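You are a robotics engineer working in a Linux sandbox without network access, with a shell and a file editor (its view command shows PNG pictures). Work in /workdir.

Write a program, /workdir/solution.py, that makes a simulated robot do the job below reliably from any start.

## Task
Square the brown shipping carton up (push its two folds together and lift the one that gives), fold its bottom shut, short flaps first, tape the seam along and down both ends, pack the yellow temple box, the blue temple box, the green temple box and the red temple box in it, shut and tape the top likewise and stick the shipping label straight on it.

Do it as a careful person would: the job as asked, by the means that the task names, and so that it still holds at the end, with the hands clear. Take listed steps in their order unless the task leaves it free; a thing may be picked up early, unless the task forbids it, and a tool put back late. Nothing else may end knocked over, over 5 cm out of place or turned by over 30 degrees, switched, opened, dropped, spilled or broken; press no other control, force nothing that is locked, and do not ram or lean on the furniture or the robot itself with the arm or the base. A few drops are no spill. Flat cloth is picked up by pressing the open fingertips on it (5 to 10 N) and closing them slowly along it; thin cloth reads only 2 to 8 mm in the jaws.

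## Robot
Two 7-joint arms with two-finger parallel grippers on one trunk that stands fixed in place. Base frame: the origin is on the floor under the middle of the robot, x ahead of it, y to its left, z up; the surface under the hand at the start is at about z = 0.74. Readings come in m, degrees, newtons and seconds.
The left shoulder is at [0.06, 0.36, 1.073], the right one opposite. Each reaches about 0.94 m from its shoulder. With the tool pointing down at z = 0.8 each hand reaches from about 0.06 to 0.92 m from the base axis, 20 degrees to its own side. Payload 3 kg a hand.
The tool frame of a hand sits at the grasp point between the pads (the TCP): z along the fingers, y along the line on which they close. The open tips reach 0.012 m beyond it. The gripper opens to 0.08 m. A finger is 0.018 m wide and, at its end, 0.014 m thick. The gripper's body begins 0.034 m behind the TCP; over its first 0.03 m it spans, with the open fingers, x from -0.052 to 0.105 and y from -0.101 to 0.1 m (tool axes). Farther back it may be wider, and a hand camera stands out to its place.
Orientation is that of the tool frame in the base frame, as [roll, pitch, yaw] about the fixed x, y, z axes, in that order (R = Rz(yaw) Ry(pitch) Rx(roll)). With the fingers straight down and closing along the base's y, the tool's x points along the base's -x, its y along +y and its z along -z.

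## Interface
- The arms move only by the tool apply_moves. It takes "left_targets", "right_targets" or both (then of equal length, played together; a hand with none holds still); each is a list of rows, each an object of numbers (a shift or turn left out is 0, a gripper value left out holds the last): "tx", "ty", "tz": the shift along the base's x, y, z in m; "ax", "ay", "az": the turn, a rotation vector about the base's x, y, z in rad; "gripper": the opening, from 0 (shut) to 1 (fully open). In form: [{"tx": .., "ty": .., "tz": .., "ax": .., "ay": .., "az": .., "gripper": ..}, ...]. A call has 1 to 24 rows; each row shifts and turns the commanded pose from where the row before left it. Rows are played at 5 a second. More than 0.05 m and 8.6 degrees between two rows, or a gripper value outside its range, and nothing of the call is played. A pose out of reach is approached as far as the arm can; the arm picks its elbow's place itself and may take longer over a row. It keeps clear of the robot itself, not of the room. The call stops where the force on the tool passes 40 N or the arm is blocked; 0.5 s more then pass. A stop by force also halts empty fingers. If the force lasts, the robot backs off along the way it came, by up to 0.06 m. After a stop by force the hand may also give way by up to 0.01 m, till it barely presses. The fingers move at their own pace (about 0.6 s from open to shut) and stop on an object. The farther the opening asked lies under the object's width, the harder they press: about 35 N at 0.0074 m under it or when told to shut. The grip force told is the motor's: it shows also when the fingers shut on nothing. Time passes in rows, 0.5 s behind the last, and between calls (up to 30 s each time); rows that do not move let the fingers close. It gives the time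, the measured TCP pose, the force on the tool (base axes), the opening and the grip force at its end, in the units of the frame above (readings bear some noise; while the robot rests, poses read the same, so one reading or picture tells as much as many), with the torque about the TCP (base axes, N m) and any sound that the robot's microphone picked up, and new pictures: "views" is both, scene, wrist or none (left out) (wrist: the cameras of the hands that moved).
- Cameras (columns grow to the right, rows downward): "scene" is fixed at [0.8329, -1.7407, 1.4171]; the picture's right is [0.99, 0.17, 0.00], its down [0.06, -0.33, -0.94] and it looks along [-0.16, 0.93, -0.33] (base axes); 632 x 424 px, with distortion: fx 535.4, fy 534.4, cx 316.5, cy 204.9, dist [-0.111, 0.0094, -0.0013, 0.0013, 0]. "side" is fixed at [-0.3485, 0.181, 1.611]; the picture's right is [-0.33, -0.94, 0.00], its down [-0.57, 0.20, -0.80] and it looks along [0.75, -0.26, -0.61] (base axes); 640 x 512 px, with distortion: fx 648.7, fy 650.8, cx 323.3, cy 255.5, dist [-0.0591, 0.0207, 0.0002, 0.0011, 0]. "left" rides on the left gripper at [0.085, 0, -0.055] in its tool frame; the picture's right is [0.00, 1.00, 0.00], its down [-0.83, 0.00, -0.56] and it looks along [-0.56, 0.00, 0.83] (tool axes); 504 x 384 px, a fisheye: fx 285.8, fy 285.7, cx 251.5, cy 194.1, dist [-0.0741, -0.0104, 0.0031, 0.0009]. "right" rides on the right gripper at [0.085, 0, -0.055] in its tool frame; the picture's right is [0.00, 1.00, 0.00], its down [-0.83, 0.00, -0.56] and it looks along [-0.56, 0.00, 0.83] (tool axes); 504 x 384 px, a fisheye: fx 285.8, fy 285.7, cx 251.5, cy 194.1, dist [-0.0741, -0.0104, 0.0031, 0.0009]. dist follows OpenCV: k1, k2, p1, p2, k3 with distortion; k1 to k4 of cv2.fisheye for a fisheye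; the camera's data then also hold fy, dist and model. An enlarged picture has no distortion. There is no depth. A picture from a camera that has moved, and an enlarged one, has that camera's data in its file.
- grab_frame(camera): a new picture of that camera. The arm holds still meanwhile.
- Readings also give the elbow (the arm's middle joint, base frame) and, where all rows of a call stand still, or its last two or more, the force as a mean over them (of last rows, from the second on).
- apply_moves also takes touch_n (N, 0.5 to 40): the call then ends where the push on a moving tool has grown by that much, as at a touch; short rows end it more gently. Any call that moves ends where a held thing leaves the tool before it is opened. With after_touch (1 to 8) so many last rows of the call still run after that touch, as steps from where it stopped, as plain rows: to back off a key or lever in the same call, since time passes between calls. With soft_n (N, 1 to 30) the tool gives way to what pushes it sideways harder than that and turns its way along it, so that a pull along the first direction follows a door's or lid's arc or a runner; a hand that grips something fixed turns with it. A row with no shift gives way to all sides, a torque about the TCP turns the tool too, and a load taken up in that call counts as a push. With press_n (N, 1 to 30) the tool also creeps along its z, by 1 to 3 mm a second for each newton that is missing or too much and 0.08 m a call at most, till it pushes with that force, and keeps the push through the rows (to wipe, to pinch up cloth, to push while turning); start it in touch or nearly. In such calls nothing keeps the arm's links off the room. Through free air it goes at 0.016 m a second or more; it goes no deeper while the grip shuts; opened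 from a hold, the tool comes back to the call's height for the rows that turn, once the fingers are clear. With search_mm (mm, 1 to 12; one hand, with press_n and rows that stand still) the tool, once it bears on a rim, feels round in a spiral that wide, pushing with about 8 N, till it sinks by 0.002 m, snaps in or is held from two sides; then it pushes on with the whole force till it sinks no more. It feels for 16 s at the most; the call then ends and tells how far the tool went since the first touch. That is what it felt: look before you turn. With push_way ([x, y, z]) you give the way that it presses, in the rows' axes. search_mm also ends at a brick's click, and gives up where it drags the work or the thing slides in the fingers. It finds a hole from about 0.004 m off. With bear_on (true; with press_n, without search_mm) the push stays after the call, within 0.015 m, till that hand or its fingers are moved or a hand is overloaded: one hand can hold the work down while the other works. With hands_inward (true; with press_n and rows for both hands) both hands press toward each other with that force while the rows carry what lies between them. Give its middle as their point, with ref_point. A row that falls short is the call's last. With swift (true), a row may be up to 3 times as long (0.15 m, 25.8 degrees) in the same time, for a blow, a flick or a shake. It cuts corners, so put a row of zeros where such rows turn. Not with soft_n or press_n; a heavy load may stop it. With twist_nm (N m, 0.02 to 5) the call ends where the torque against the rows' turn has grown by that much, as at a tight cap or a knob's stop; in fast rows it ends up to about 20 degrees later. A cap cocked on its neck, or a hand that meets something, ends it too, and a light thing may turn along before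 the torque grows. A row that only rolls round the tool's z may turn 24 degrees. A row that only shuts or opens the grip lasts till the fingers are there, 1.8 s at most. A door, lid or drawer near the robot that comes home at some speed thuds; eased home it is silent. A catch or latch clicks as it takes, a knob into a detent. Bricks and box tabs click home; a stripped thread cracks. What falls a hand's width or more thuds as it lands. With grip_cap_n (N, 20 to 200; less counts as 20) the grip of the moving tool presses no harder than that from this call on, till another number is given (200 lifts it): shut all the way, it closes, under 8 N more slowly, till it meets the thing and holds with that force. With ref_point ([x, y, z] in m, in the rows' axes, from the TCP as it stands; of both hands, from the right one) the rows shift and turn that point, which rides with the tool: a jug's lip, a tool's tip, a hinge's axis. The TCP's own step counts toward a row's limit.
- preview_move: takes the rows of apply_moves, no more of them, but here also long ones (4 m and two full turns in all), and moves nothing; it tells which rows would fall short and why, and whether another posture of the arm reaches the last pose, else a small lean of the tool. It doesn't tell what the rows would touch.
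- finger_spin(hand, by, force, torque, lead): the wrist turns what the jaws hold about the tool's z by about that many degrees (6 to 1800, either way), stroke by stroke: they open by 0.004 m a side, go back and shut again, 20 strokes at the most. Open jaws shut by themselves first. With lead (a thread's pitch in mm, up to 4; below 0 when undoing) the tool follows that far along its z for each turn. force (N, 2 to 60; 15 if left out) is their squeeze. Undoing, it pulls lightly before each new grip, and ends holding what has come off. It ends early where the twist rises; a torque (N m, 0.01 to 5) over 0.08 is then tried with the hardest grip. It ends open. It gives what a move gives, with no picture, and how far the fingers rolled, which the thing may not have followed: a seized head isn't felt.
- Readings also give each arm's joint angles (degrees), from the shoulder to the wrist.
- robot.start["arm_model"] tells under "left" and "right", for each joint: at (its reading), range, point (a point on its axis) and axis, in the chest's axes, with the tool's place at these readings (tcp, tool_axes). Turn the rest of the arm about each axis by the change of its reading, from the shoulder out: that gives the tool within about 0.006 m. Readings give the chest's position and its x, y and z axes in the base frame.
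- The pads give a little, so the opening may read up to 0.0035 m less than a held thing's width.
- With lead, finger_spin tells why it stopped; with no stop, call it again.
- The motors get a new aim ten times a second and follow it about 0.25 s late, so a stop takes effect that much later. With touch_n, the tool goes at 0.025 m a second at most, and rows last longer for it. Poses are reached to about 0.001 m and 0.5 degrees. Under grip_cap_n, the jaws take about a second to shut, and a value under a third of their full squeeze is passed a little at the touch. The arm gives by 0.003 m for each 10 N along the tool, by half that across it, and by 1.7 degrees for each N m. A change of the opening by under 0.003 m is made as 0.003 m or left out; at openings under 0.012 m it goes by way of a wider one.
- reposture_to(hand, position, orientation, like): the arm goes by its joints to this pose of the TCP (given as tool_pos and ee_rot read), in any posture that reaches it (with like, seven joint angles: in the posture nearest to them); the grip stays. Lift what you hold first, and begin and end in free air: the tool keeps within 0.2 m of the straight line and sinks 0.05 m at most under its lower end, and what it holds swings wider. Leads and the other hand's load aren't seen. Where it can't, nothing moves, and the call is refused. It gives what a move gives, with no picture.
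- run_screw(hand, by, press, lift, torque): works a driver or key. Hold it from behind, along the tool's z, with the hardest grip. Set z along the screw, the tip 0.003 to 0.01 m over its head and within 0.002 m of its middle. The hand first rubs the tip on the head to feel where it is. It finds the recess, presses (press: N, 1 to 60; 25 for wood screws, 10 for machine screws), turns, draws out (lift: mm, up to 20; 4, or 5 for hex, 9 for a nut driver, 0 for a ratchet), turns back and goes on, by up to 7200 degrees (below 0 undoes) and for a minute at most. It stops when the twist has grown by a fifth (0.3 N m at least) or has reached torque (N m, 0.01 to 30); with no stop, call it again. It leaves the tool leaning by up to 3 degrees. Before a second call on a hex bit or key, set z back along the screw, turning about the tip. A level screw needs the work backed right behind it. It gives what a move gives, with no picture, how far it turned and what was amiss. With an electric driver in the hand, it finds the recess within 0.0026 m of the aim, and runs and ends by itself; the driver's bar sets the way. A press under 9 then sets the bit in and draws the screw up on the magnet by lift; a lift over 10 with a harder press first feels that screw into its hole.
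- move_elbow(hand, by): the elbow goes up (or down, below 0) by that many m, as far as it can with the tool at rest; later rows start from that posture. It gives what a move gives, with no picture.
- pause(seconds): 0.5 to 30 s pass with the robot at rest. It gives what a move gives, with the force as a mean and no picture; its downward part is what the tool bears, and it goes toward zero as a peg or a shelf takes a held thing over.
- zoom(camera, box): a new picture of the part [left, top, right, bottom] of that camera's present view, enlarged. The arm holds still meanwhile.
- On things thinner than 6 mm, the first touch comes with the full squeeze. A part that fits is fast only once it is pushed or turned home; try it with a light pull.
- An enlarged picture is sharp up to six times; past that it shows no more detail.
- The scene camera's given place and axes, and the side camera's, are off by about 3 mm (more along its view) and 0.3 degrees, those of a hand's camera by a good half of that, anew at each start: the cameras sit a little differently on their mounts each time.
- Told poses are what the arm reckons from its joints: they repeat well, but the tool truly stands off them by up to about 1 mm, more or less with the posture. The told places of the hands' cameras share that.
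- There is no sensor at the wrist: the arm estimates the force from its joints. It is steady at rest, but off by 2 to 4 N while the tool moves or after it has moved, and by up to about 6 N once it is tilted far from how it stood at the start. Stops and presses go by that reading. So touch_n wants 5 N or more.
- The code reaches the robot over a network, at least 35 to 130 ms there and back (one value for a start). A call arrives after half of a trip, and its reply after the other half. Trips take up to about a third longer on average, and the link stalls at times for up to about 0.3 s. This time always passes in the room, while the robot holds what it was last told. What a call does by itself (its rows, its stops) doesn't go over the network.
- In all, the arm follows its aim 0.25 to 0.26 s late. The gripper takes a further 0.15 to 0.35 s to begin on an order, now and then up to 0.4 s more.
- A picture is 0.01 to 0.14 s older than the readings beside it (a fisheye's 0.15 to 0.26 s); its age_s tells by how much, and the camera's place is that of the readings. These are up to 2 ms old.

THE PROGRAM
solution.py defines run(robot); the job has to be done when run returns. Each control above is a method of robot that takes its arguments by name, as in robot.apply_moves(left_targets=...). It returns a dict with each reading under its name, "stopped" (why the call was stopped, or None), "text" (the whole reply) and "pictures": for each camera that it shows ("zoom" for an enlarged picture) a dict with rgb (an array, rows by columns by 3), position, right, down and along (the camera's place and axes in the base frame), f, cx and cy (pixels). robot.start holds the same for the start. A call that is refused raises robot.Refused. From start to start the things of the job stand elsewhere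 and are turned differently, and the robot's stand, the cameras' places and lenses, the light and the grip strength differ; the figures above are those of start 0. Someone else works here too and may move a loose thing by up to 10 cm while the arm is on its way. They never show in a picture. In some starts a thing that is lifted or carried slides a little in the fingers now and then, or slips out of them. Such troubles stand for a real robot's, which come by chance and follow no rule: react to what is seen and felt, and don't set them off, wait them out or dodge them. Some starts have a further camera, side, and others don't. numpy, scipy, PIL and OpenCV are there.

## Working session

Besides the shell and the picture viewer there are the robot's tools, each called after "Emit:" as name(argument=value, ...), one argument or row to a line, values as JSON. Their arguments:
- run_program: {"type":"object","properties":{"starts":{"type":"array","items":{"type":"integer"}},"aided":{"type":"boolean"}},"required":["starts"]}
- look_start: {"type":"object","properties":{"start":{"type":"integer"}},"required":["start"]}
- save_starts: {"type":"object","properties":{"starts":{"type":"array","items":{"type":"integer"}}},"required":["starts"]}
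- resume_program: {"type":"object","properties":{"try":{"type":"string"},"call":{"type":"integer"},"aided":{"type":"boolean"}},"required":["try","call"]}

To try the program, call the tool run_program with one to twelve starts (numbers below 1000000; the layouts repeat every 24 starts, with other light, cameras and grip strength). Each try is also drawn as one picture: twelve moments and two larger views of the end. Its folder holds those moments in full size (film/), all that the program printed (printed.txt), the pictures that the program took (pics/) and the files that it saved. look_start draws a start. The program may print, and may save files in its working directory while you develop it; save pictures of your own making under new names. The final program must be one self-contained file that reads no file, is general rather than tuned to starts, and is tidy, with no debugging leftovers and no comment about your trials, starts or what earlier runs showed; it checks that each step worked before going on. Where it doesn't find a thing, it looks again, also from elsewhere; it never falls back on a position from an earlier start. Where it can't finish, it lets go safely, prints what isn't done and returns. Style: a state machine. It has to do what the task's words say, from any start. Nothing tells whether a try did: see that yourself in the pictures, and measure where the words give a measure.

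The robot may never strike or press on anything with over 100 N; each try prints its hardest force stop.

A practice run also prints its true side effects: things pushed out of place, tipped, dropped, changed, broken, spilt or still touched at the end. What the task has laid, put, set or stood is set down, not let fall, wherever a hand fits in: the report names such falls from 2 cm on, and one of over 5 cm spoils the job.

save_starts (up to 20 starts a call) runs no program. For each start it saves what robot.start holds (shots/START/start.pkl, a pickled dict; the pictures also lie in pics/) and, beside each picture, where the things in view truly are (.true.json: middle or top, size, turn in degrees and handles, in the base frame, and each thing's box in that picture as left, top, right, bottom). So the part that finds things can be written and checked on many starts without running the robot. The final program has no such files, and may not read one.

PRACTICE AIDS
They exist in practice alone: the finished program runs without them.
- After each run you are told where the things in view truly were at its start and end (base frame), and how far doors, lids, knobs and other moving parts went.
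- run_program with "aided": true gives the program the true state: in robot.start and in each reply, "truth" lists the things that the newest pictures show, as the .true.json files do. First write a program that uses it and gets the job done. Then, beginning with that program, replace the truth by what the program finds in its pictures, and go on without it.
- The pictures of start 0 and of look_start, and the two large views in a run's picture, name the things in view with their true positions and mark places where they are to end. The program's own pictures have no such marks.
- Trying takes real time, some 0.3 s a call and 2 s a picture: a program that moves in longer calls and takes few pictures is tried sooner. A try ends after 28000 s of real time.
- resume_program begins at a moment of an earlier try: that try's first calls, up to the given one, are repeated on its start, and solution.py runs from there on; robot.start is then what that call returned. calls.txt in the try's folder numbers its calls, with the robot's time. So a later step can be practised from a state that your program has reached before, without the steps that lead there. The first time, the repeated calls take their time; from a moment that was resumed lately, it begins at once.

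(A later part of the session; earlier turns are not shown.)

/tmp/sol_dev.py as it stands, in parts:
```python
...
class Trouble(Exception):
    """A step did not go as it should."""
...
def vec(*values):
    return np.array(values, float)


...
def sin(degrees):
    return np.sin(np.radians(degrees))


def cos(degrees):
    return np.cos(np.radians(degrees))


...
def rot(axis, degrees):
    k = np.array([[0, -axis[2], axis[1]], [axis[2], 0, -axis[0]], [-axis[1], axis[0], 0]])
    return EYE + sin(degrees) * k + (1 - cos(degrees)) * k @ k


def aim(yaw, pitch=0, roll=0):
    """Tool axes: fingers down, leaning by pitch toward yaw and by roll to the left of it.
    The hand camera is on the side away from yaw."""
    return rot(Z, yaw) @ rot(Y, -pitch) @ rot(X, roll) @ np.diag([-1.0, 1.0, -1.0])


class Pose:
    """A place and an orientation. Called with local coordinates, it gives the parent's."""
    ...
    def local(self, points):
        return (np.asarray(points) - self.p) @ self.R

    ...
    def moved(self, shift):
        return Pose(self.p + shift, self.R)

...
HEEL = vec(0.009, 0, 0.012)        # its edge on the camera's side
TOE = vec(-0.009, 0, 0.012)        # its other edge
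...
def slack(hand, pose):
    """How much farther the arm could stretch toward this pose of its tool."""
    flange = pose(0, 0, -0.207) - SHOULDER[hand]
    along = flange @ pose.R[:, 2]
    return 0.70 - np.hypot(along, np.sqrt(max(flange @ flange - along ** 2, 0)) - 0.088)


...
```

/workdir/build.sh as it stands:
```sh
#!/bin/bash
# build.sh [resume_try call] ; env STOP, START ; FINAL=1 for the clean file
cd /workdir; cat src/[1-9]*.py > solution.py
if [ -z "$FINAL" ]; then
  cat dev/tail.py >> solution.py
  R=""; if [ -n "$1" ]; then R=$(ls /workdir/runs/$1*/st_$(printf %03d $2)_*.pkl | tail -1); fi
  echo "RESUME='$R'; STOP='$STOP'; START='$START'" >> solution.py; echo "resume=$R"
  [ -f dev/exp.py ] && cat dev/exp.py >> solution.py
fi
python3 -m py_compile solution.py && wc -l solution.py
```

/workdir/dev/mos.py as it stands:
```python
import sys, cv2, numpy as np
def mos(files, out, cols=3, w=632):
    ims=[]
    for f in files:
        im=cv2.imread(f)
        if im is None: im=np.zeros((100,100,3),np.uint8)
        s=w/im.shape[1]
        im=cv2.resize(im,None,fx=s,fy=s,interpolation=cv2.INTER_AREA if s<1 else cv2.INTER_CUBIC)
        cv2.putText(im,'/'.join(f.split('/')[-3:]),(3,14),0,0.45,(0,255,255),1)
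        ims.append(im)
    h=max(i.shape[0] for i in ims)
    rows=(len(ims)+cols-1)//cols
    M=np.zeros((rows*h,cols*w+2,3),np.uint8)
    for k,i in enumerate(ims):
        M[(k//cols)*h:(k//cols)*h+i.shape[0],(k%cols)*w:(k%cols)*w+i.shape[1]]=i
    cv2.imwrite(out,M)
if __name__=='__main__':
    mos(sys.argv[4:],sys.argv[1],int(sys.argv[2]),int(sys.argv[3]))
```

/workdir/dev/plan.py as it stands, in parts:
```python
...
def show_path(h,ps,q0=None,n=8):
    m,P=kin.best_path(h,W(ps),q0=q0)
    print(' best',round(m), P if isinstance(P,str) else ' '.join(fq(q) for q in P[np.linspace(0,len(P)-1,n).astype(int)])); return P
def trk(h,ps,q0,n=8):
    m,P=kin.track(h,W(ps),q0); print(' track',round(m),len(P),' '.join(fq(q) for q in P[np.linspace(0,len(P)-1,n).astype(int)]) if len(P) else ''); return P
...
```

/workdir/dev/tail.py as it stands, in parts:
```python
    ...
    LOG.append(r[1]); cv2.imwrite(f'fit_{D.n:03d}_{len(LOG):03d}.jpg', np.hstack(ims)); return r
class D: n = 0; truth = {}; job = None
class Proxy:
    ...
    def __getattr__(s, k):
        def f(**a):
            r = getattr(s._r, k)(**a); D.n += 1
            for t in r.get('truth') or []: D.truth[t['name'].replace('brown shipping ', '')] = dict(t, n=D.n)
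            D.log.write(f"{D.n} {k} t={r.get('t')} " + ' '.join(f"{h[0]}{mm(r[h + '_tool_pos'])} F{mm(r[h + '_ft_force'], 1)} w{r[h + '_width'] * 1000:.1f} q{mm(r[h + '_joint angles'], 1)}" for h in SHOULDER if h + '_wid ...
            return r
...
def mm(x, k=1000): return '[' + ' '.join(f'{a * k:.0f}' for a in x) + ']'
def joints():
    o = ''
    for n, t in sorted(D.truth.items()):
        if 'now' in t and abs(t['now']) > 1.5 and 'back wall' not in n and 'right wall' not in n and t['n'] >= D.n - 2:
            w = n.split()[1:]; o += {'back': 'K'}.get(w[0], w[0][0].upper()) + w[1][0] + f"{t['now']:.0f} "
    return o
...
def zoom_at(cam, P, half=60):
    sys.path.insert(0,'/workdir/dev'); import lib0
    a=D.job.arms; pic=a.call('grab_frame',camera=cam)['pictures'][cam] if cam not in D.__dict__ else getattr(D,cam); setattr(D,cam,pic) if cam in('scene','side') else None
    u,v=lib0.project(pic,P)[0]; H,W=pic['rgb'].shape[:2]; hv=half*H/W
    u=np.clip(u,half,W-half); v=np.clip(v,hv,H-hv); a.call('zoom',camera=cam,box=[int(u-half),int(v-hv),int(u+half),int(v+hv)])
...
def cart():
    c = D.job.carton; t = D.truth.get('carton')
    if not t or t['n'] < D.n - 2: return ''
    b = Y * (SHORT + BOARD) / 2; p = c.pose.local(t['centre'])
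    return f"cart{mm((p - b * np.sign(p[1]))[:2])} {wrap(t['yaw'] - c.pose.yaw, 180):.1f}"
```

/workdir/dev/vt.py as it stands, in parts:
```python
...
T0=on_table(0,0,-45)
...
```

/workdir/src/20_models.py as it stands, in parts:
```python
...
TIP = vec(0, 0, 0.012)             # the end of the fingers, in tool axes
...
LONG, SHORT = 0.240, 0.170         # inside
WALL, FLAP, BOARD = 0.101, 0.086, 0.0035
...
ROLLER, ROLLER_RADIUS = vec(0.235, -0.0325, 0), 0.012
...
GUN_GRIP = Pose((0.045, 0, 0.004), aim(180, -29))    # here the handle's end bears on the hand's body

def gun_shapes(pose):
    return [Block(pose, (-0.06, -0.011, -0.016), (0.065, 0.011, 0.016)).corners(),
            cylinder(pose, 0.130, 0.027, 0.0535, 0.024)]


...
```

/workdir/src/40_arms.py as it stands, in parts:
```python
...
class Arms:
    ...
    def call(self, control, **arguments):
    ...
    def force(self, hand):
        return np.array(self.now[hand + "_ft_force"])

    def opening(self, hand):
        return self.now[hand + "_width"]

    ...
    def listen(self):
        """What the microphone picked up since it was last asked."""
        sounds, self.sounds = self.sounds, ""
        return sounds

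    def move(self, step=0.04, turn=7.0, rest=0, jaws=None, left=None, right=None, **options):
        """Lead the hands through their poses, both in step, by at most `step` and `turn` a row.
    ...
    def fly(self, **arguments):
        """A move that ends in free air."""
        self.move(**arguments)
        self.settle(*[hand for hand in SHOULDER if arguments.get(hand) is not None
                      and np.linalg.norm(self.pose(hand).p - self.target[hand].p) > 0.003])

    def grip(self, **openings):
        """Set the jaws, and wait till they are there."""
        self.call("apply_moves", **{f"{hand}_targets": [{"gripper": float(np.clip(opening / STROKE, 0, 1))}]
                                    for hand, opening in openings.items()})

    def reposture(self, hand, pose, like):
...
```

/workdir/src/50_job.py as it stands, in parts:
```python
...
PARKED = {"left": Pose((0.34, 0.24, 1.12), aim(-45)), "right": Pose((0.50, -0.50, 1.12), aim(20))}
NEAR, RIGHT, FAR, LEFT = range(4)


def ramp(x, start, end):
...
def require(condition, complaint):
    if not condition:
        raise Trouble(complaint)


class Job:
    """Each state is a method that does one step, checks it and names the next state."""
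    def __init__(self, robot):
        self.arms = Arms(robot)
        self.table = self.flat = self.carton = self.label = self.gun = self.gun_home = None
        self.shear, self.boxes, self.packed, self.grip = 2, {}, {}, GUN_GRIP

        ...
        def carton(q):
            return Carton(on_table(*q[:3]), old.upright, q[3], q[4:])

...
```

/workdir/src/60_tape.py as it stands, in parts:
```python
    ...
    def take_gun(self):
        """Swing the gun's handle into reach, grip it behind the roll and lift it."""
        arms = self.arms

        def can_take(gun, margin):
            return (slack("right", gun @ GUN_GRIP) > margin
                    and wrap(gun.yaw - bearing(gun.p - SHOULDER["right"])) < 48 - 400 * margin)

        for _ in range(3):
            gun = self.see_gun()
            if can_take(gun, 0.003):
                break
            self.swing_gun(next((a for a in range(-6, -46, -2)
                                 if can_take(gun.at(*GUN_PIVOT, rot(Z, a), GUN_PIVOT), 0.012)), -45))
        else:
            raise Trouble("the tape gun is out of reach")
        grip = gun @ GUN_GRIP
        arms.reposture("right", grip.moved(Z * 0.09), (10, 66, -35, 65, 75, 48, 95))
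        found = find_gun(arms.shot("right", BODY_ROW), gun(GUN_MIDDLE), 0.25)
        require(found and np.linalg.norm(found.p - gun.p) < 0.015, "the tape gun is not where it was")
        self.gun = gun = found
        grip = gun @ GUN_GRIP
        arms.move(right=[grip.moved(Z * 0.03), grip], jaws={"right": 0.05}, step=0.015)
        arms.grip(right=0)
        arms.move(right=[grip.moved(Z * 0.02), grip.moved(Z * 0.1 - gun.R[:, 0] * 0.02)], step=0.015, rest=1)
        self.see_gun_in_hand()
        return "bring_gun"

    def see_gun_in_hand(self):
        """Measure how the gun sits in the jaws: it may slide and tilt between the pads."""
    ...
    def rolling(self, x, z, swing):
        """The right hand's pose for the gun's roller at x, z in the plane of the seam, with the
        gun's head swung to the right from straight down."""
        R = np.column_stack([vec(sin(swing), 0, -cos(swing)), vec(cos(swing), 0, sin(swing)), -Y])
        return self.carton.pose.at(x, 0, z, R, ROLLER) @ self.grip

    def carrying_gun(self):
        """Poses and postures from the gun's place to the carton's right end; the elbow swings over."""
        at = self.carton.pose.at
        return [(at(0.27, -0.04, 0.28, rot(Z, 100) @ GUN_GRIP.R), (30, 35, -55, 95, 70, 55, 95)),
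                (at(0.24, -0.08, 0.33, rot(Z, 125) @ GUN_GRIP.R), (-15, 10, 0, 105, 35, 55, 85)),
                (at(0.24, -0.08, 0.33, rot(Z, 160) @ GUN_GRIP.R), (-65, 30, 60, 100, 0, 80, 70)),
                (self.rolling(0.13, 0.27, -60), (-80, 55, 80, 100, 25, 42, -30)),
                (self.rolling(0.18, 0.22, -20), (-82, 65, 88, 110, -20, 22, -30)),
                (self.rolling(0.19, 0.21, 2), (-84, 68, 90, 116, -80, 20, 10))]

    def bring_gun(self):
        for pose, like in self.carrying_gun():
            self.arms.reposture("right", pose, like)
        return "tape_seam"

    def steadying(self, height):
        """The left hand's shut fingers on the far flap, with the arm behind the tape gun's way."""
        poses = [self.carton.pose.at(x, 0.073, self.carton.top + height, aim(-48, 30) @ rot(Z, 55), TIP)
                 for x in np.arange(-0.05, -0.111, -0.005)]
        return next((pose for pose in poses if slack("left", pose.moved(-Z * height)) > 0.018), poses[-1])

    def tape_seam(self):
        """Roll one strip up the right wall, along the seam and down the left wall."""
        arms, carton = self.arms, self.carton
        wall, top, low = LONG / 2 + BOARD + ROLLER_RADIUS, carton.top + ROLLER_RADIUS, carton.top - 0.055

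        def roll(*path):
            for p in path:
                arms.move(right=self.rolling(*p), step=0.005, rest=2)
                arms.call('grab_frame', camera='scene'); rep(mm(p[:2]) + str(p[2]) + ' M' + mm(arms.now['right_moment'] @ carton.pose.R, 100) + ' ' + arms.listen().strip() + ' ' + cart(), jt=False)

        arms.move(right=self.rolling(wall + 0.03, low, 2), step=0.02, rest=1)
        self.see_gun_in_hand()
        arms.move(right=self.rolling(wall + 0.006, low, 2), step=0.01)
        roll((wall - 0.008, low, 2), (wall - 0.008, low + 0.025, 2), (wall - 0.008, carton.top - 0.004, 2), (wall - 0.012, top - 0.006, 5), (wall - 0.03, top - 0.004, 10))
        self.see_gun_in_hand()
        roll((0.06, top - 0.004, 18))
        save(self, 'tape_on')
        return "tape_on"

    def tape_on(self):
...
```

```bash
cd /workdir; rm dev/exp.py; python3 - <<'EOF'
s=open('src/60_tape.py').read()
i=s.index("    def carrying_gun(self)")
s=s[:i]+'''    def carrying_gun(self):
        """Poses and postures from the gun's place to the carton's right end; the elbow swings over."""
        at = self.carton.pose.at
        return [(at(0.27, -0.04, 0.28, rot(Z, 100) @ GUN_GRIP.R), (30, 35, -55, 95, 70, 55, 95)),
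                (at(0.24, -0.08, 0.33, rot(Z, 125) @ GUN_GRIP.R), (-15, 10, 0, 105, 35, 55, 85)),
                (at(0.24, -0.08, 0.33, rot(Z, 160) @ GUN_GRIP.R), (-65, 30, 60, 100, 0, 80, 70)),
                (self.rolling(0.16, 0.25, -60), (-80, 55, 80, 100, 25, 42, -30))]

    def bring_gun(self):
        for pose, like in self.carrying_gun():
            self.arms.reposture("right", pose, like)
        return "tape_right_end"

    def on_seam(self, station, lift=0.0):
        """The hand's pose at a station of the tape's way: its length from the middle of the seam
        (to the right), how far the board there faces right from up, and the gun's swing."""
        length, facing, swing = station
        out = ROLLER_RADIUS + lift
        return self.rolling(np.clip(length, -END, END) + out * sin(facing),
                            self.carton.top - max(abs(length) - END, 0) + out * cos(facing), swing)

    def bear_on(self, station):
        """Set the roller's aim so deep that the board holds the roller back by ROLLER_BITE."""
        arms, roller = self.arms, self.grip.local(ROLLER)
        outward = self.carton.pose.R @ vec(sin(station[1]), 0, cos(station[1]))
        for _ in range(8):
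            missing = ROLLER_BITE - (arms.pose("right")(roller) - arms.target["right"](roller)) @ outward
            if abs(missing) < 0.0009:
                return
            self.depth += np.clip(missing, -0.004, 0.0028)
            arms.move(right=self.on_seam(station, -self.depth), step=0.002)
        raise Trouble("the roller finds no firm board")

    def lay_tape(self, *stations, rips):
        """Roll from the first station through the others. The roll rips for each 2 cm that it
        pays out; a stretch that stays silent is rolled again."""
        arms, heard = self.arms, ""
        for _ in range(3):
            arms.listen()
            self.bear_on(stations[0])
            arms.move(right=[self.on_seam(station, -self.depth) for station in stations[1:]], step=0.004, turn=4)
            heard += arms.listen()
            if heard.count("rip") >= rips:
                return
            arms.move(right=[self.on_seam(station, 0.006) for station in stations[::-1]], step=0.01, rest=1)
            self.see_gun_in_hand()
            self.depth = 0.0
            arms.move(right=self.on_seam(stations[0]), step=0.003)
        raise Trouble("the tape does not stick")

    def tape_right_end(self):
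        """Start the strip low on the right wall and roll it up over the edge."""
        arms, first = self.arms, (END + TAIL, 90, -58)
        arms.move(right=[self.on_seam((END, 90, -60), 0.025), self.on_seam(first, 0.02)], step=0.02, rest=1)
        self.see_gun_in_hand()
        self.depth = 0.0
        arms.move(right=[self.on_seam(first, 0.007), self.on_seam(first)], step=0.004)
        self.lay_tape(first, (END + 0.03, 90, -64), (END + 0.002, 90, -64), rips=2)
        arms.move(right=self.on_seam((END, 65, -62), -0.6 * self.depth - 0.001), step=0.003)
        self.depth = 0.0025
        arms.move(right=[self.on_seam(station, -self.depth) for station in ((END, 35, -58), (END - 0.004, 0, -52))], step=0.003)
        self.lay_tape((END - 0.004, 0, -52), (0.1, 0, -38), (0.075, 0, -25), rips=1)
        return "tape_seam"

    def tape_seam(self):
        """Roll on to the left edge; the left hand lets go of the seam on the way."""
        arms = self.arms
        self.see_gun_in_hand()
        arms.move(right=self.on_seam((0.075, 0, -25), -self.depth), step=0.002)
        self.lay_tape((0.075, 0, -25), (0.05, 0, -12), rips=0)
        for _ in range(6):      # with the elbow low, the wrist turns over instead of bending back
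            if arms.joints("right")[4] < -65:
                break
            arms.call("move_elbow", hand="right", by=-0.035)
        self.lay_tape((0.05, 0, -12), (0.03, 0, -5), rips=0)
        self.lay_tape((0.03, 0, -5), (-0.01, 0, 0), rips=1)
        waiting = self.steadying(0.28, -0.12)
        arms.move(left=arms.target["left"].moved(Z * 0.04 - self.carton.pose.R[:, 0] * 0.02), step=0.015)
        arms.fly(left=waiting, jaws={"left": 0})
        arms.reposture("left", waiting, (35, 15, -5, 85, 35, 75, -155))
        self.lay_tape((-0.01, 0, 0), (-0.06, 0, 5), rips=2)
        self.lay_tape((-0.06, 0, 5), (0.01 - END, 0, 12), rips=2)
        return "tape_left_end"

    def steadying(self, height, shift=0.0):
        """The left hand's shut fingers on the far flap, with the arm over the tape gun."""
        return self.carton.pose.at(shift - 0.053, 0.074, self.carton.top + height, aim(-50, 30) @ rot(Z, 70), TIP)

    def tape_left_end(self):
        """Steady the carton, roll the strip down the left wall and tear it off."""
        arms, edge, last = self.arms, 0.01 - END, (-END - TAIL - 0.004, -90, 82)
        arms.move(right=[self.on_seam((edge, 0, swing), 0.006) for swing in (12, 30, 47, 65, 82)], step=0.02, rest=1)
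        self.see_gun_in_hand()
        arms.move(left=[self.steadying(0.07), self.steadying(0.012)], step=0.025)
        arms.move(left=self.steadying(-0.004), step=0.004)
        self.depth = 0.002
        arms.move(right=[self.on_seam(station, -self.depth) for station in
                         ((edge, 0, 82), (-END, 0, 82), (-END, -30, 82), (-END, -60, 82), (-END - 0.004, -90, 82))], step=0.003)
        self.lay_tape((-END - 0.004, -90, 82), last, rips=2)
        arms.move(right=self.on_seam(last, 0.02), step=0.01)
        arms.move(left=self.steadying(0.04), step=0.015)
        arms.fly(left=self.steadying(0.28, -0.12))
        arms.move(right=[self.rolling(-0.17, self.carton.top + 0.01, 65), self.rolling(-0.16, self.carton.top + 0.09, 35)], step=0.02)
        require("snap" in arms.listen(), "the tape did not tear off")
        return "return_gun"

    def return_gun(self):
        """Lay the gun down where it was taken."""
        arms, top = self.arms, self.carton.top
        arms.move(right=[self.rolling(0, top + 0.08, 10), self.rolling(0.15, 0.25, 2)], step=0.03)
        for pose, like in [(self.rolling(0.16, 0.25, -25), (-82, 62, 88, 110, -15, 22, -30))] + self.carrying_gun()[::-1]:
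            arms.reposture("right", pose, like)
        arms.fly(left=PARKED["left"])
        self.see_gun_in_hand()
        down = self.gun @ self.grip
        arms.reposture("right", down.moved(Z * 0.09), TAKING_GUN)
        arms.move(right=[down.moved(Z * 0.02), down], step=0.01)
        arms.grip(right=0.05)
        arms.fly(right=down.moved(Z * 0.1))
        return "label_carton" if self.carton.upright else "turn_over"
'''
s=s.replace("(10, 66, -35, 65, 75, 48, 95))","TAKING_GUN)")
open('src/60_tape.py','w').write(s)
s=open('src/20_models.py').read()
s=s.replace('''

def gun_shapes(pose)''','''ROLLER_BITE = 0.0033               # pressed this far, the arm's give bears on the roller with about 6 N
END, TAIL = LONG / 2 + BOARD, 0.051    # the seam's ends, and how far the tape runs down there


def gun_shapes(pose)''')
open('src/20_models.py','w').write(s)
s=open('src/50_job.py').read()
s=s.replace("NEAR, RIGHT, FAR, LEFT = range(4)\n","NEAR, RIGHT, FAR, LEFT = range(4)\nTAKING_GUN = (10, 66, -35, 65, 75, 48, 95)      # a posture of the right arm\n")
s=s.replace("self.shear, self.boxes, self.packed, self.grip = 2, {}, {}, GUN_GRIP","self.shear, self.boxes, self.packed, self.grip, self.depth = 2, {}, {}, GUN_GRIP, 0.0")
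open('src/50_job.py','w').write(s)
s=open('dev/tail.py').read()
s+='''_lt = Job.lay_tape
def lt(s, *st, rips):
    n = D.n; D.heard = ''
    try: return _lt(s, *st, rips=rips)
    finally:
        a = s.arms; K = s.carton.pose; r = s.grip.local(ROLLER)
        print(f"  {n}-{D.n} lay {st[-1][0]*1000:.0f} depth{s.depth*1000:.1f} lag{mm((a.pose('right')(r) - a.target['right'](r)) @ K.R, 10000)} w{a.opening('right')*1000:.1f} q{mm(a.joints('right'), 1)} Fl{mm(a.force('left') @ K.R, 1)} rips{D.heard.count('rip')} {'SNAP' * ('snap' in D.heard)}", flush=True)
Job.lay_tape = lt
'''
s=s.replace("r = getattr(s._r, k)(**a); D.n += 1","r = getattr(s._r, k)(**a); D.n += 1; D.heard += ' ' + (r.get('heard') or '')").replace("class D: n = 0;","class D: heard = ''; n = 0;")
open('dev/tail.py','w').write(s)
EOF
cat > dev/exp.py <<'EOF'
_rg = Job.return_gun
def rg(s):
    K = s.carton.pose; zoom_at('scene', K(-0.05, 0, 0.15), 80); zoom_at('side', K(0, 0, 0.17), 120); print(cart()); return _rg(s)
Job.return_gun = rg
EOF
START=tape_right_end ./build.sh 052 90
```

```text
resume=/workdir/runs/052_start4/st_090_tape_seam.pkl
1248 solution.py
```

Emit:
resume_program(
  try="052_start4",
  call=90,
  aided=true,
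)

```text
start 4: the program ran to its end; ended at 309 s after 52 calls; force stops 0; side effects: none; picture: runs/054_start4/film.png
truly, at the start (base frame, m): brown shipping carton middle [0.63, -0.195, 0.742], turned -51.0 degrees; yellow temple box middle [0.438, -0.14, 0.757], turned 46.0 degrees; brown shipping carton inside top [0.595, -0.223, 0.828], turned -51.0 degrees; blue temple box middle [0.366, -0.04, 0.757], turned 153.0 degrees; green temple box middle [0.527, -0.033, 0.757], turned 39.0 degrees; red temple box middle [0.476, 0.018, 0.757], turned -125.0 degrees; shipping label middle [0.616, 0.08, 0.815], turned -42.0 degrees; brown shipping carton front bottom flap middle [0.556, -0.254, 0.742], turned to 0.0 degrees (shut 90.0, open 0.0); brown shipping carton left bottom flap middle [0.538, -0.224, 0.749], turned to 0.0 degrees (shut 90.0, open 0.0); brown shipping carton back bottom flap middle [0.663, -0.386, 0.752], turned to 0.0 degrees (shut 90.0, open 0.0); brown shipping carton right bottom flap middle [0.688, -0.411, 0.745], turned to -0.0 degrees (shut 90.0, open 0.0); label feeder middle [0.633, 0.099, 0.777], turned -42.0 degrees; brown shipping carton left wall middle [0.608, -0.168, 0.749], turned to 2.0 degrees (shut 90.0, open 0.0); brown shipping carton back wall middle [0.736, -0.328, 0.752], turned to 178.0 degrees (shut 90.0, open 0.0); brown shipping carton right wall middle [0.758, -0.355, 0.745], turned to 2.0 degrees (shut 90.0, open 0.0); brown shipping carton left top flap middle [0.678, -0.111, 0.749], turned to 0.0 degrees (shut 90.0, open 0.0)
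truly, at the end (base frame, m): brown shipping carton middle [0.522, -0.307, 0.876], turned -57.0 degrees; yellow temple box middle [0.438, -0.14, 0.757], turned 46.0 degrees; brown shipping carton inside top [0.595, -0.26, 0.921], turned -57.0 degrees; blue temple box middle [0.366, -0.04, 0.757], turned 153.0 degrees; green temple box middle [0.527, -0.033, 0.757], turned 39.0 degrees; red temple box middle [0.476, 0.018, 0.757], turned -125.0 degrees; shipping label middle [0.616, 0.08, 0.815], turned -42.0 degrees; red tape gun middle [0.89, -0.469, 0.769], turned 31.0 degrees; black plug middle [0.981, -0.565, 0.746], turned -172.0 degrees; red plug middle [1.001, -0.634, 0.746], turned -172.0 degrees; brown shipping carton right wall middle [0.663, -0.365, 0.876], turned to 87.8 degrees (shut 90.0, open 0.0); white plug middle [0.988, -0.671, 0.746], turned -169.0 degrees; brown shipping carton right top flap middle [0.663, -0.365, 0.787], turned to 0.7 degrees (shut 90.0, open 0.0); brown shipping carton right bottom flap middle [0.641, -0.328, 0.923], turned to 90.0 degrees (shut 90.0, open 0.0); rectifier middle [1.143, -0.582, 0.77], turned -45.0 degrees; brown shipping carton back wall middle [0.671, -0.218, 0.876], turned to 92.2 degrees (shut 90.0, open 0.0)
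truly, parts that move: brown shipping carton front bottom flap turns from 90 (shut) to 0 (open) degrees: 0 at the start, 0 to 90.3 on the way, 90.2 at the end; brown shipping carton left bottom flap turns from 90 (shut) to 0 (open) degrees: 0 at the start, 0 to 90 on the way, 90 at the end; brown shipping carton back bottom flap turns from 90 (shut) to 0 (open) degrees: 0 at the start, 0 to 90.3 on the way, 90.1 at the end; brown shipping carton right bottom flap turns from 90 (shut) to 0 (open) degrees: -0 at the start, -0 to 90 on the way, 90 at the end; brown shipping carton left wall turns from 90 (shut) to 0 (open) degrees: 2 at the start, 2 to 87.8 on the way, 87.8 at the end; brown shipping carton back wall turns from 90 (shut) to 0 (open) degrees: 178 at the start, 92.2 to 178 on the way, 92.2 at the end; brown shipping carton right wall turns from 90 (shut) to 0 (open) degrees: 2 at the start, 2 to 87.8 on the way, 87.8 at the end; brown shipping carton left top flap turns from 90 (shut) to 0 (open) degrees: 0 at the start, -1.2 to 0 on the way, -1.1 at the end
90 tape_right_end t=197 real=0
  92 inhand d[2 0 2] piv0.3 s0.60 w22.0 grip22 err h[1 0 3] c[0 -1 -0]
  93-95 lay 126 depth1.2 lag[25 6 -14] w22.0 q[-75 69 68 92 24 48 -41] Fl[-1 -2 15] rips2 
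  97-100 lay 75 depth3.8 lag[-38 3 35] w22.0 q[-92 50 90 126 19 17 -54] Fl[-0 -2 15] rips2 
100 tape_seam t=220 real=45
  101 inhand d[2 0 2] piv1.1 s0.62 w22.0 grip22 err h[1 0 4] c[1 -1 -1]
  102-103 lay 50 depth3.8 lag[-41 -3 38] w22.0 q[-97 46 100 137 17 4 -56] Fl[1 -1 14] rips1 
  107-108 lay 30 depth3.8 lag[-47 -16 38] w22.2 q[-95 66 94 135 -79 14 17] Fl[0 -1 14] rips1 
  108-109 lay -10 depth3.8 lag[-44 4 40] w22.2 q[-95 57 97 138 -96 10 38] Fl[1 -1 14] rips2 
  112-113 lay -60 depth3.8 lag[-39 -5 44] w22.0 q[-95 57 104 142 -111 18 54] Fl[0 -1 -1] rips3 
  113-115 lay -114 depth2.6 lag[10 -5 34] w22.0 q[-92 56 113 147 -119 29 64] Fl[2 1 -2] rips2 
115 tape_left_end t=254 real=95
  117 inhand d[1 0 2] piv1.0 s0.53 w22.0 grip22 err h[-0 0 3] c[-1 -0 -1]
  120-122 lay -178 depth3.9 lag[-25 -12 -38] w22.0 q[-73 -18 136 146 -114 65 85] Fl[1 -1 10] rips2 
126 return_gun t=279 real=128
cart[-2 -3] 0.5
  138 inhand d[2 0 0] piv-0.7 s0.55 w22.0 grip22 err h[1 -0 1] c[0 -1 -1]
142 end turn_over real=169
```

```bash
cd /workdir; python3 dev/mos.py /tmp/m.jpg 2 600 $(ls runs/054_start4/pics/*zoom.png | tail -2); grep -v grab runs/054_start4/log.txt | sed -n '22,60p' | cut -c1-150
```

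```text
114 apply_moves t=248.9 r[569 -225 1132] F[1 -0 10] w22.0 q[-95 56 104 142 -111 18 54]  
115 apply_moves t=253.5 r[527 -162 1132] F[1 1 11] w22.0 q[-92 56 113 147 -119 29 64] rip, rip 
116 apply_moves t=257.0 r[434 -15 1004] F[1 1 -4] w22.0 q[-72 1 130 151 -121 70 72]  
118 apply_moves t=261.7 l[635 -169 951] F[1 -1 -2] w0.0 q[37 45 1 73 34 56 -158]  
119 apply_moves t=263.2 l[636 -169 944] F[-1 1 9] w0.0 q[37 46 1 73 34 55 -159]  
120 apply_moves t=266.8 r[422 4 982] F[-0 1 -2] w22.0 q[-69 -6 131 148 -116 68 76]  
121 apply_moves t=267.6 r[422 3 982] F[-1 2 -0] w22.0 q[-69 -6 131 149 -116 68 76] rip 
122 apply_moves t=270.8 r[423 3 932] F[-3 4 -1] w22.0 q[-73 -18 136 146 -114 65 85] rip 
123 apply_moves t=272.1 r[411 22 932] F[0 -0 -3] w22.0 q[-73 -19 138 144 -111 66 82]  
124 apply_moves t=273.3 l[635 -169 979] F[0 -0 -2] w0.0 q[36 43 1 72 33 58 -156]  
125 apply_moves t=275.3 l[570 -68 1219] F[1 -1 -4] w0.0 q[33 14 -1 84 30 76 -151]  
126 apply_moves t=279.0 r[462 -59 1191] F[1 1 -1] w22.0 q[-85 47 134 148 -108 52 57] snap 
128 zoom t=None   
130 zoom t=None   
131 apply_moves t=283.9 r[687 -411 1179] F[2 2 -4] w21.9 q[-92 79 102 122 -76 32 -1]  
132 reposture_to t=286.2 r[739 -490 1148] F[0 3 -3] w21.9 q[-88 64 90 109 -13 30 -31]  
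133 reposture_to t=287.9 r[776 -550 1057] F[0 3 -2] w22.0 q[-75 64 72 88 22 51 -36]  
134 reposture_to t=291.1 r[660 -505 1070] F[2 1 -2] w22.0 q[-63 32 54 90 1 83 66]  
135 reposture_to t=293.3 r[661 -505 1070] F[1 2 -2] w22.0 q[-24 12 3 105 31 66 78]  
136 reposture_to t=295.8 r[710 -509 1020] F[1 -0 -3] w22.0 q[30 28 -55 105 60 59 85]  
137 apply_moves t=300.4 l[340 240 1120] F[-0 -2 -1] w0.0 q[11 -48 10 152 7 75 -29]  
139 reposture_to t=303.7 r[857 -508 864] F[3 1 -1] w22.0 q[12 62 -39 70 73 52 99]  
140 apply_moves t=306.1 r[857 -508 775] F[0 -2 2] w22.0 q[9 72 -37 65 80 48 95]  
141 apply_moves t=307.5 r[857 -508 774] F[1 -0 4] w50.0 q[9 72 -37 64 79 48 96]  
142 apply_moves t=308.8 r[857 -507 874] F[-0 0 1] w50.0 q[12 61 -40 71 73 52 100]  
```

View /tmp/m.jpg

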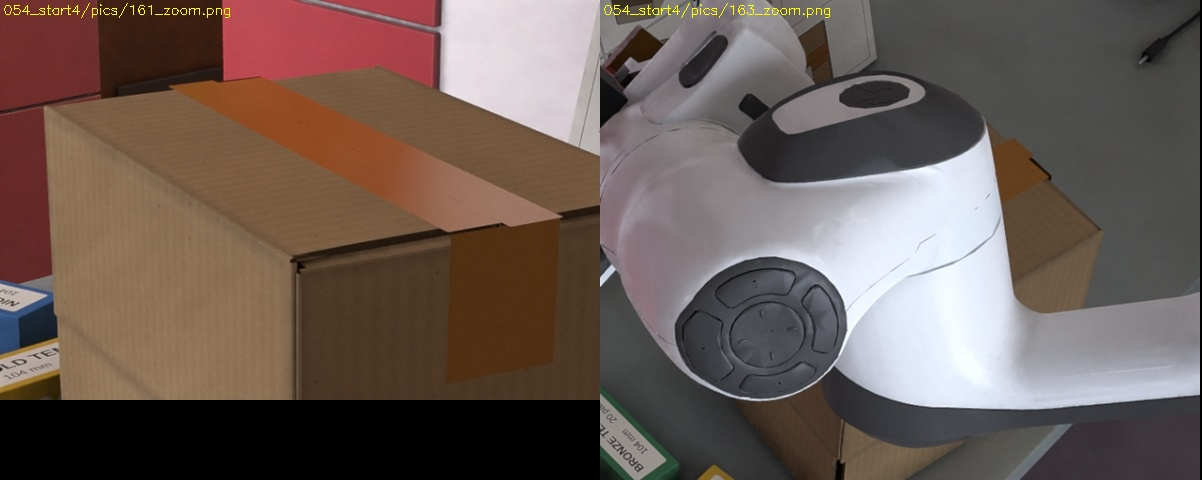

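```bash
cd /workdir
cat dev/lay.py; cat > dev/f1.py <<'EOF'
exec(open("/workdir/dev/plan.py").read())
from scipy.spatial.transform import Rotation
def lathe(P,turn,tilt,lean=(42,50,10)):
    # P: pose of the axis' middle, x along it
    S=P.at(0,0,0,rot(X,turn)); edge=HEEL if tilt<0 else TOE
    left=S.at(-END+0.004,0,-edge[0],aim(180,tilt-90),edge)
    R=rot(X,lean[1])@aim(180,90-lean[0])@rot(X,lean[2])
    return left,P.at(END-0.004,0,0,R,TOE)
if __name__=='__main__':
  P=Pose(); l,r=lathe(P,0,36); print(l.p,l.R,'\n',r.p,r.R)
  for edge,uc in((0.15,0.60),(0.05,0.625),(0.1,0.67)):
   K=T0.at(uc,edge+0.133,0.11,rot(Z,-15))
   for u2,y2 in((0.70,-15),(0.70,0),(0.76,-10)):
    A=T0.at(u2,edge+0.125,0.18,rot(Z,y2)); E=T0.at(u2,edge+0.125,0.083,rot(Z,y2)); print(edge,uc,u2,y2)
    for s in(1,-1):
        seq=[(K,0,36),(K.moved(Z*0.07),0,25),(A,0,12)]+[(A,s*t,12-t/7.5) for t in range(30,181,30)]+[(E,s*180,-22)]
        ps=[lathe(*a)[0] for a in seq]; Q=show_path('left',ps,n=4)
        if not isinstance(Q,str): Q=trk('left',ps,Q[0],4)
    print('   right slack',[(f,[round(slack('right',lathe(p,0,0,(42,f,10))[1])*1000) for p in(K,A,E)]) for f in(30,50,70)])
EOF
python3 dev/f1.py
```

```text
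exec(open("/workdir/dev/plan.py").read())
LAY=pickle.load(open('/workdir/dev/lay.pkl','rb'))
def layout(s):
    tr=truth(s); L={}
    L['boxes']={c:box_block(on_table(*tr[c+' temple box']['centre'][:2],tr[c+' temple box']['yaw'])) for c in PACKING_ORDER if c+' temple box' in tr}
    t=tr.get('shipping label'); L['label']=on_table(*t['centre'][:2],t['yaw']+90,FEEDER_TOP) if t else None
    L['flat']=on_table(*LAY[s][0]) if s in LAY and LAY[s][0] else None; L['gun']=on_table(*LAY[s][1],GUN_HEIGHT) if LAY[s][1] else None
    L['tr']=tr; return L
[-0.1239  0.      0.0233] [[ 0.5878 -0.      0.809 ]
 [-0.     -1.     -0.    ]
 [ 0.809   0.     -0.5878]] 
 [ 0.1343 -0.0023 -0.0008] [[ 0.6691 -0.129  -0.7319]
 [ 0.5693 -0.544   0.6164]
 [-0.4777 -0.8291 -0.2906]]
0.15 0.6 0.7 -15
 best 7 [13 41 34 99 152 5 -1] [10 48 39 95 157 35 -51] [43 42 -4 97 149 52 -97] [74 58 -38 90 151 40 -129]
 track 5 86 [13 41 34 99 151 5 -0] [23 42 23 97 159 40 -44] [37 42 2 96 147 50 -100] [56 51 -15 87 146 32 -145]
 best -1 broken 42/48
   right slack [(30, [136, 59, 47]), (50, [146, 74, 56]), (70, [140, 74, 49])]
0.15 0.6 0.7 0
 best -1 unreachable 6/48
 best -1 unreachable 6/48
   right slack [(30, [136, -10, -20]), (50, [146, 1, -15]), (70, [140, -1, -23])]
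0.15 0.6 0.76 -10
 best -1 unreachable 13/50
 best -1 unreachable 37/50
   right slack [(30, [136, -19, -30]), (50, [146, -6, -22]), (70, [140, -6, -29])]
0.05 0.625 0.7 -15
 best -1 unreachable 7/47
 best -1 unreachable 32/47
   right slack [(30, [154, 94, 82]), (50, [161, 106, 87]), (70, [153, 104, 77])]
0.05 0.625 0.7 0
 best -1 unreachable 6/48
 best -1 unreachable 6/48
   right slack [(30, [154, 30, 20]), (50, [161, 37, 21]), (70, [153, 33, 10])]
0.05 0.625 0.76 -10
 best -1 unreachable 7/49
 best -1 unreachable 7/49
   right slack [(30, [154, 14, 4]), (50, [161, 24, 8]), (70, [153, 22, -1])]
0.1 0.67 0.7 -15
 best -1 unreachable 12/47
 best -1 unreachable 36/47
   right slack [(30, [95, 78, 66]), (50, [104, 92, 73]), (70, [98, 91, 65])]
0.1 0.67 0.7 0
 best -1 unreachable 6/48
 best -1 unreachable 6/48
   right slack [(30, [95, 11, 1]), (50, [104, 21, 4]), (70, [98, 18, -5])]
0.1 0.67 0.76 -10
 best -1 unreachable 7/47
 best -1 unreachable 32/47
   right slack [(30, [95, -1, -12]), (50, [104, 11, -6]), (70, [98, 9, -14])]
```

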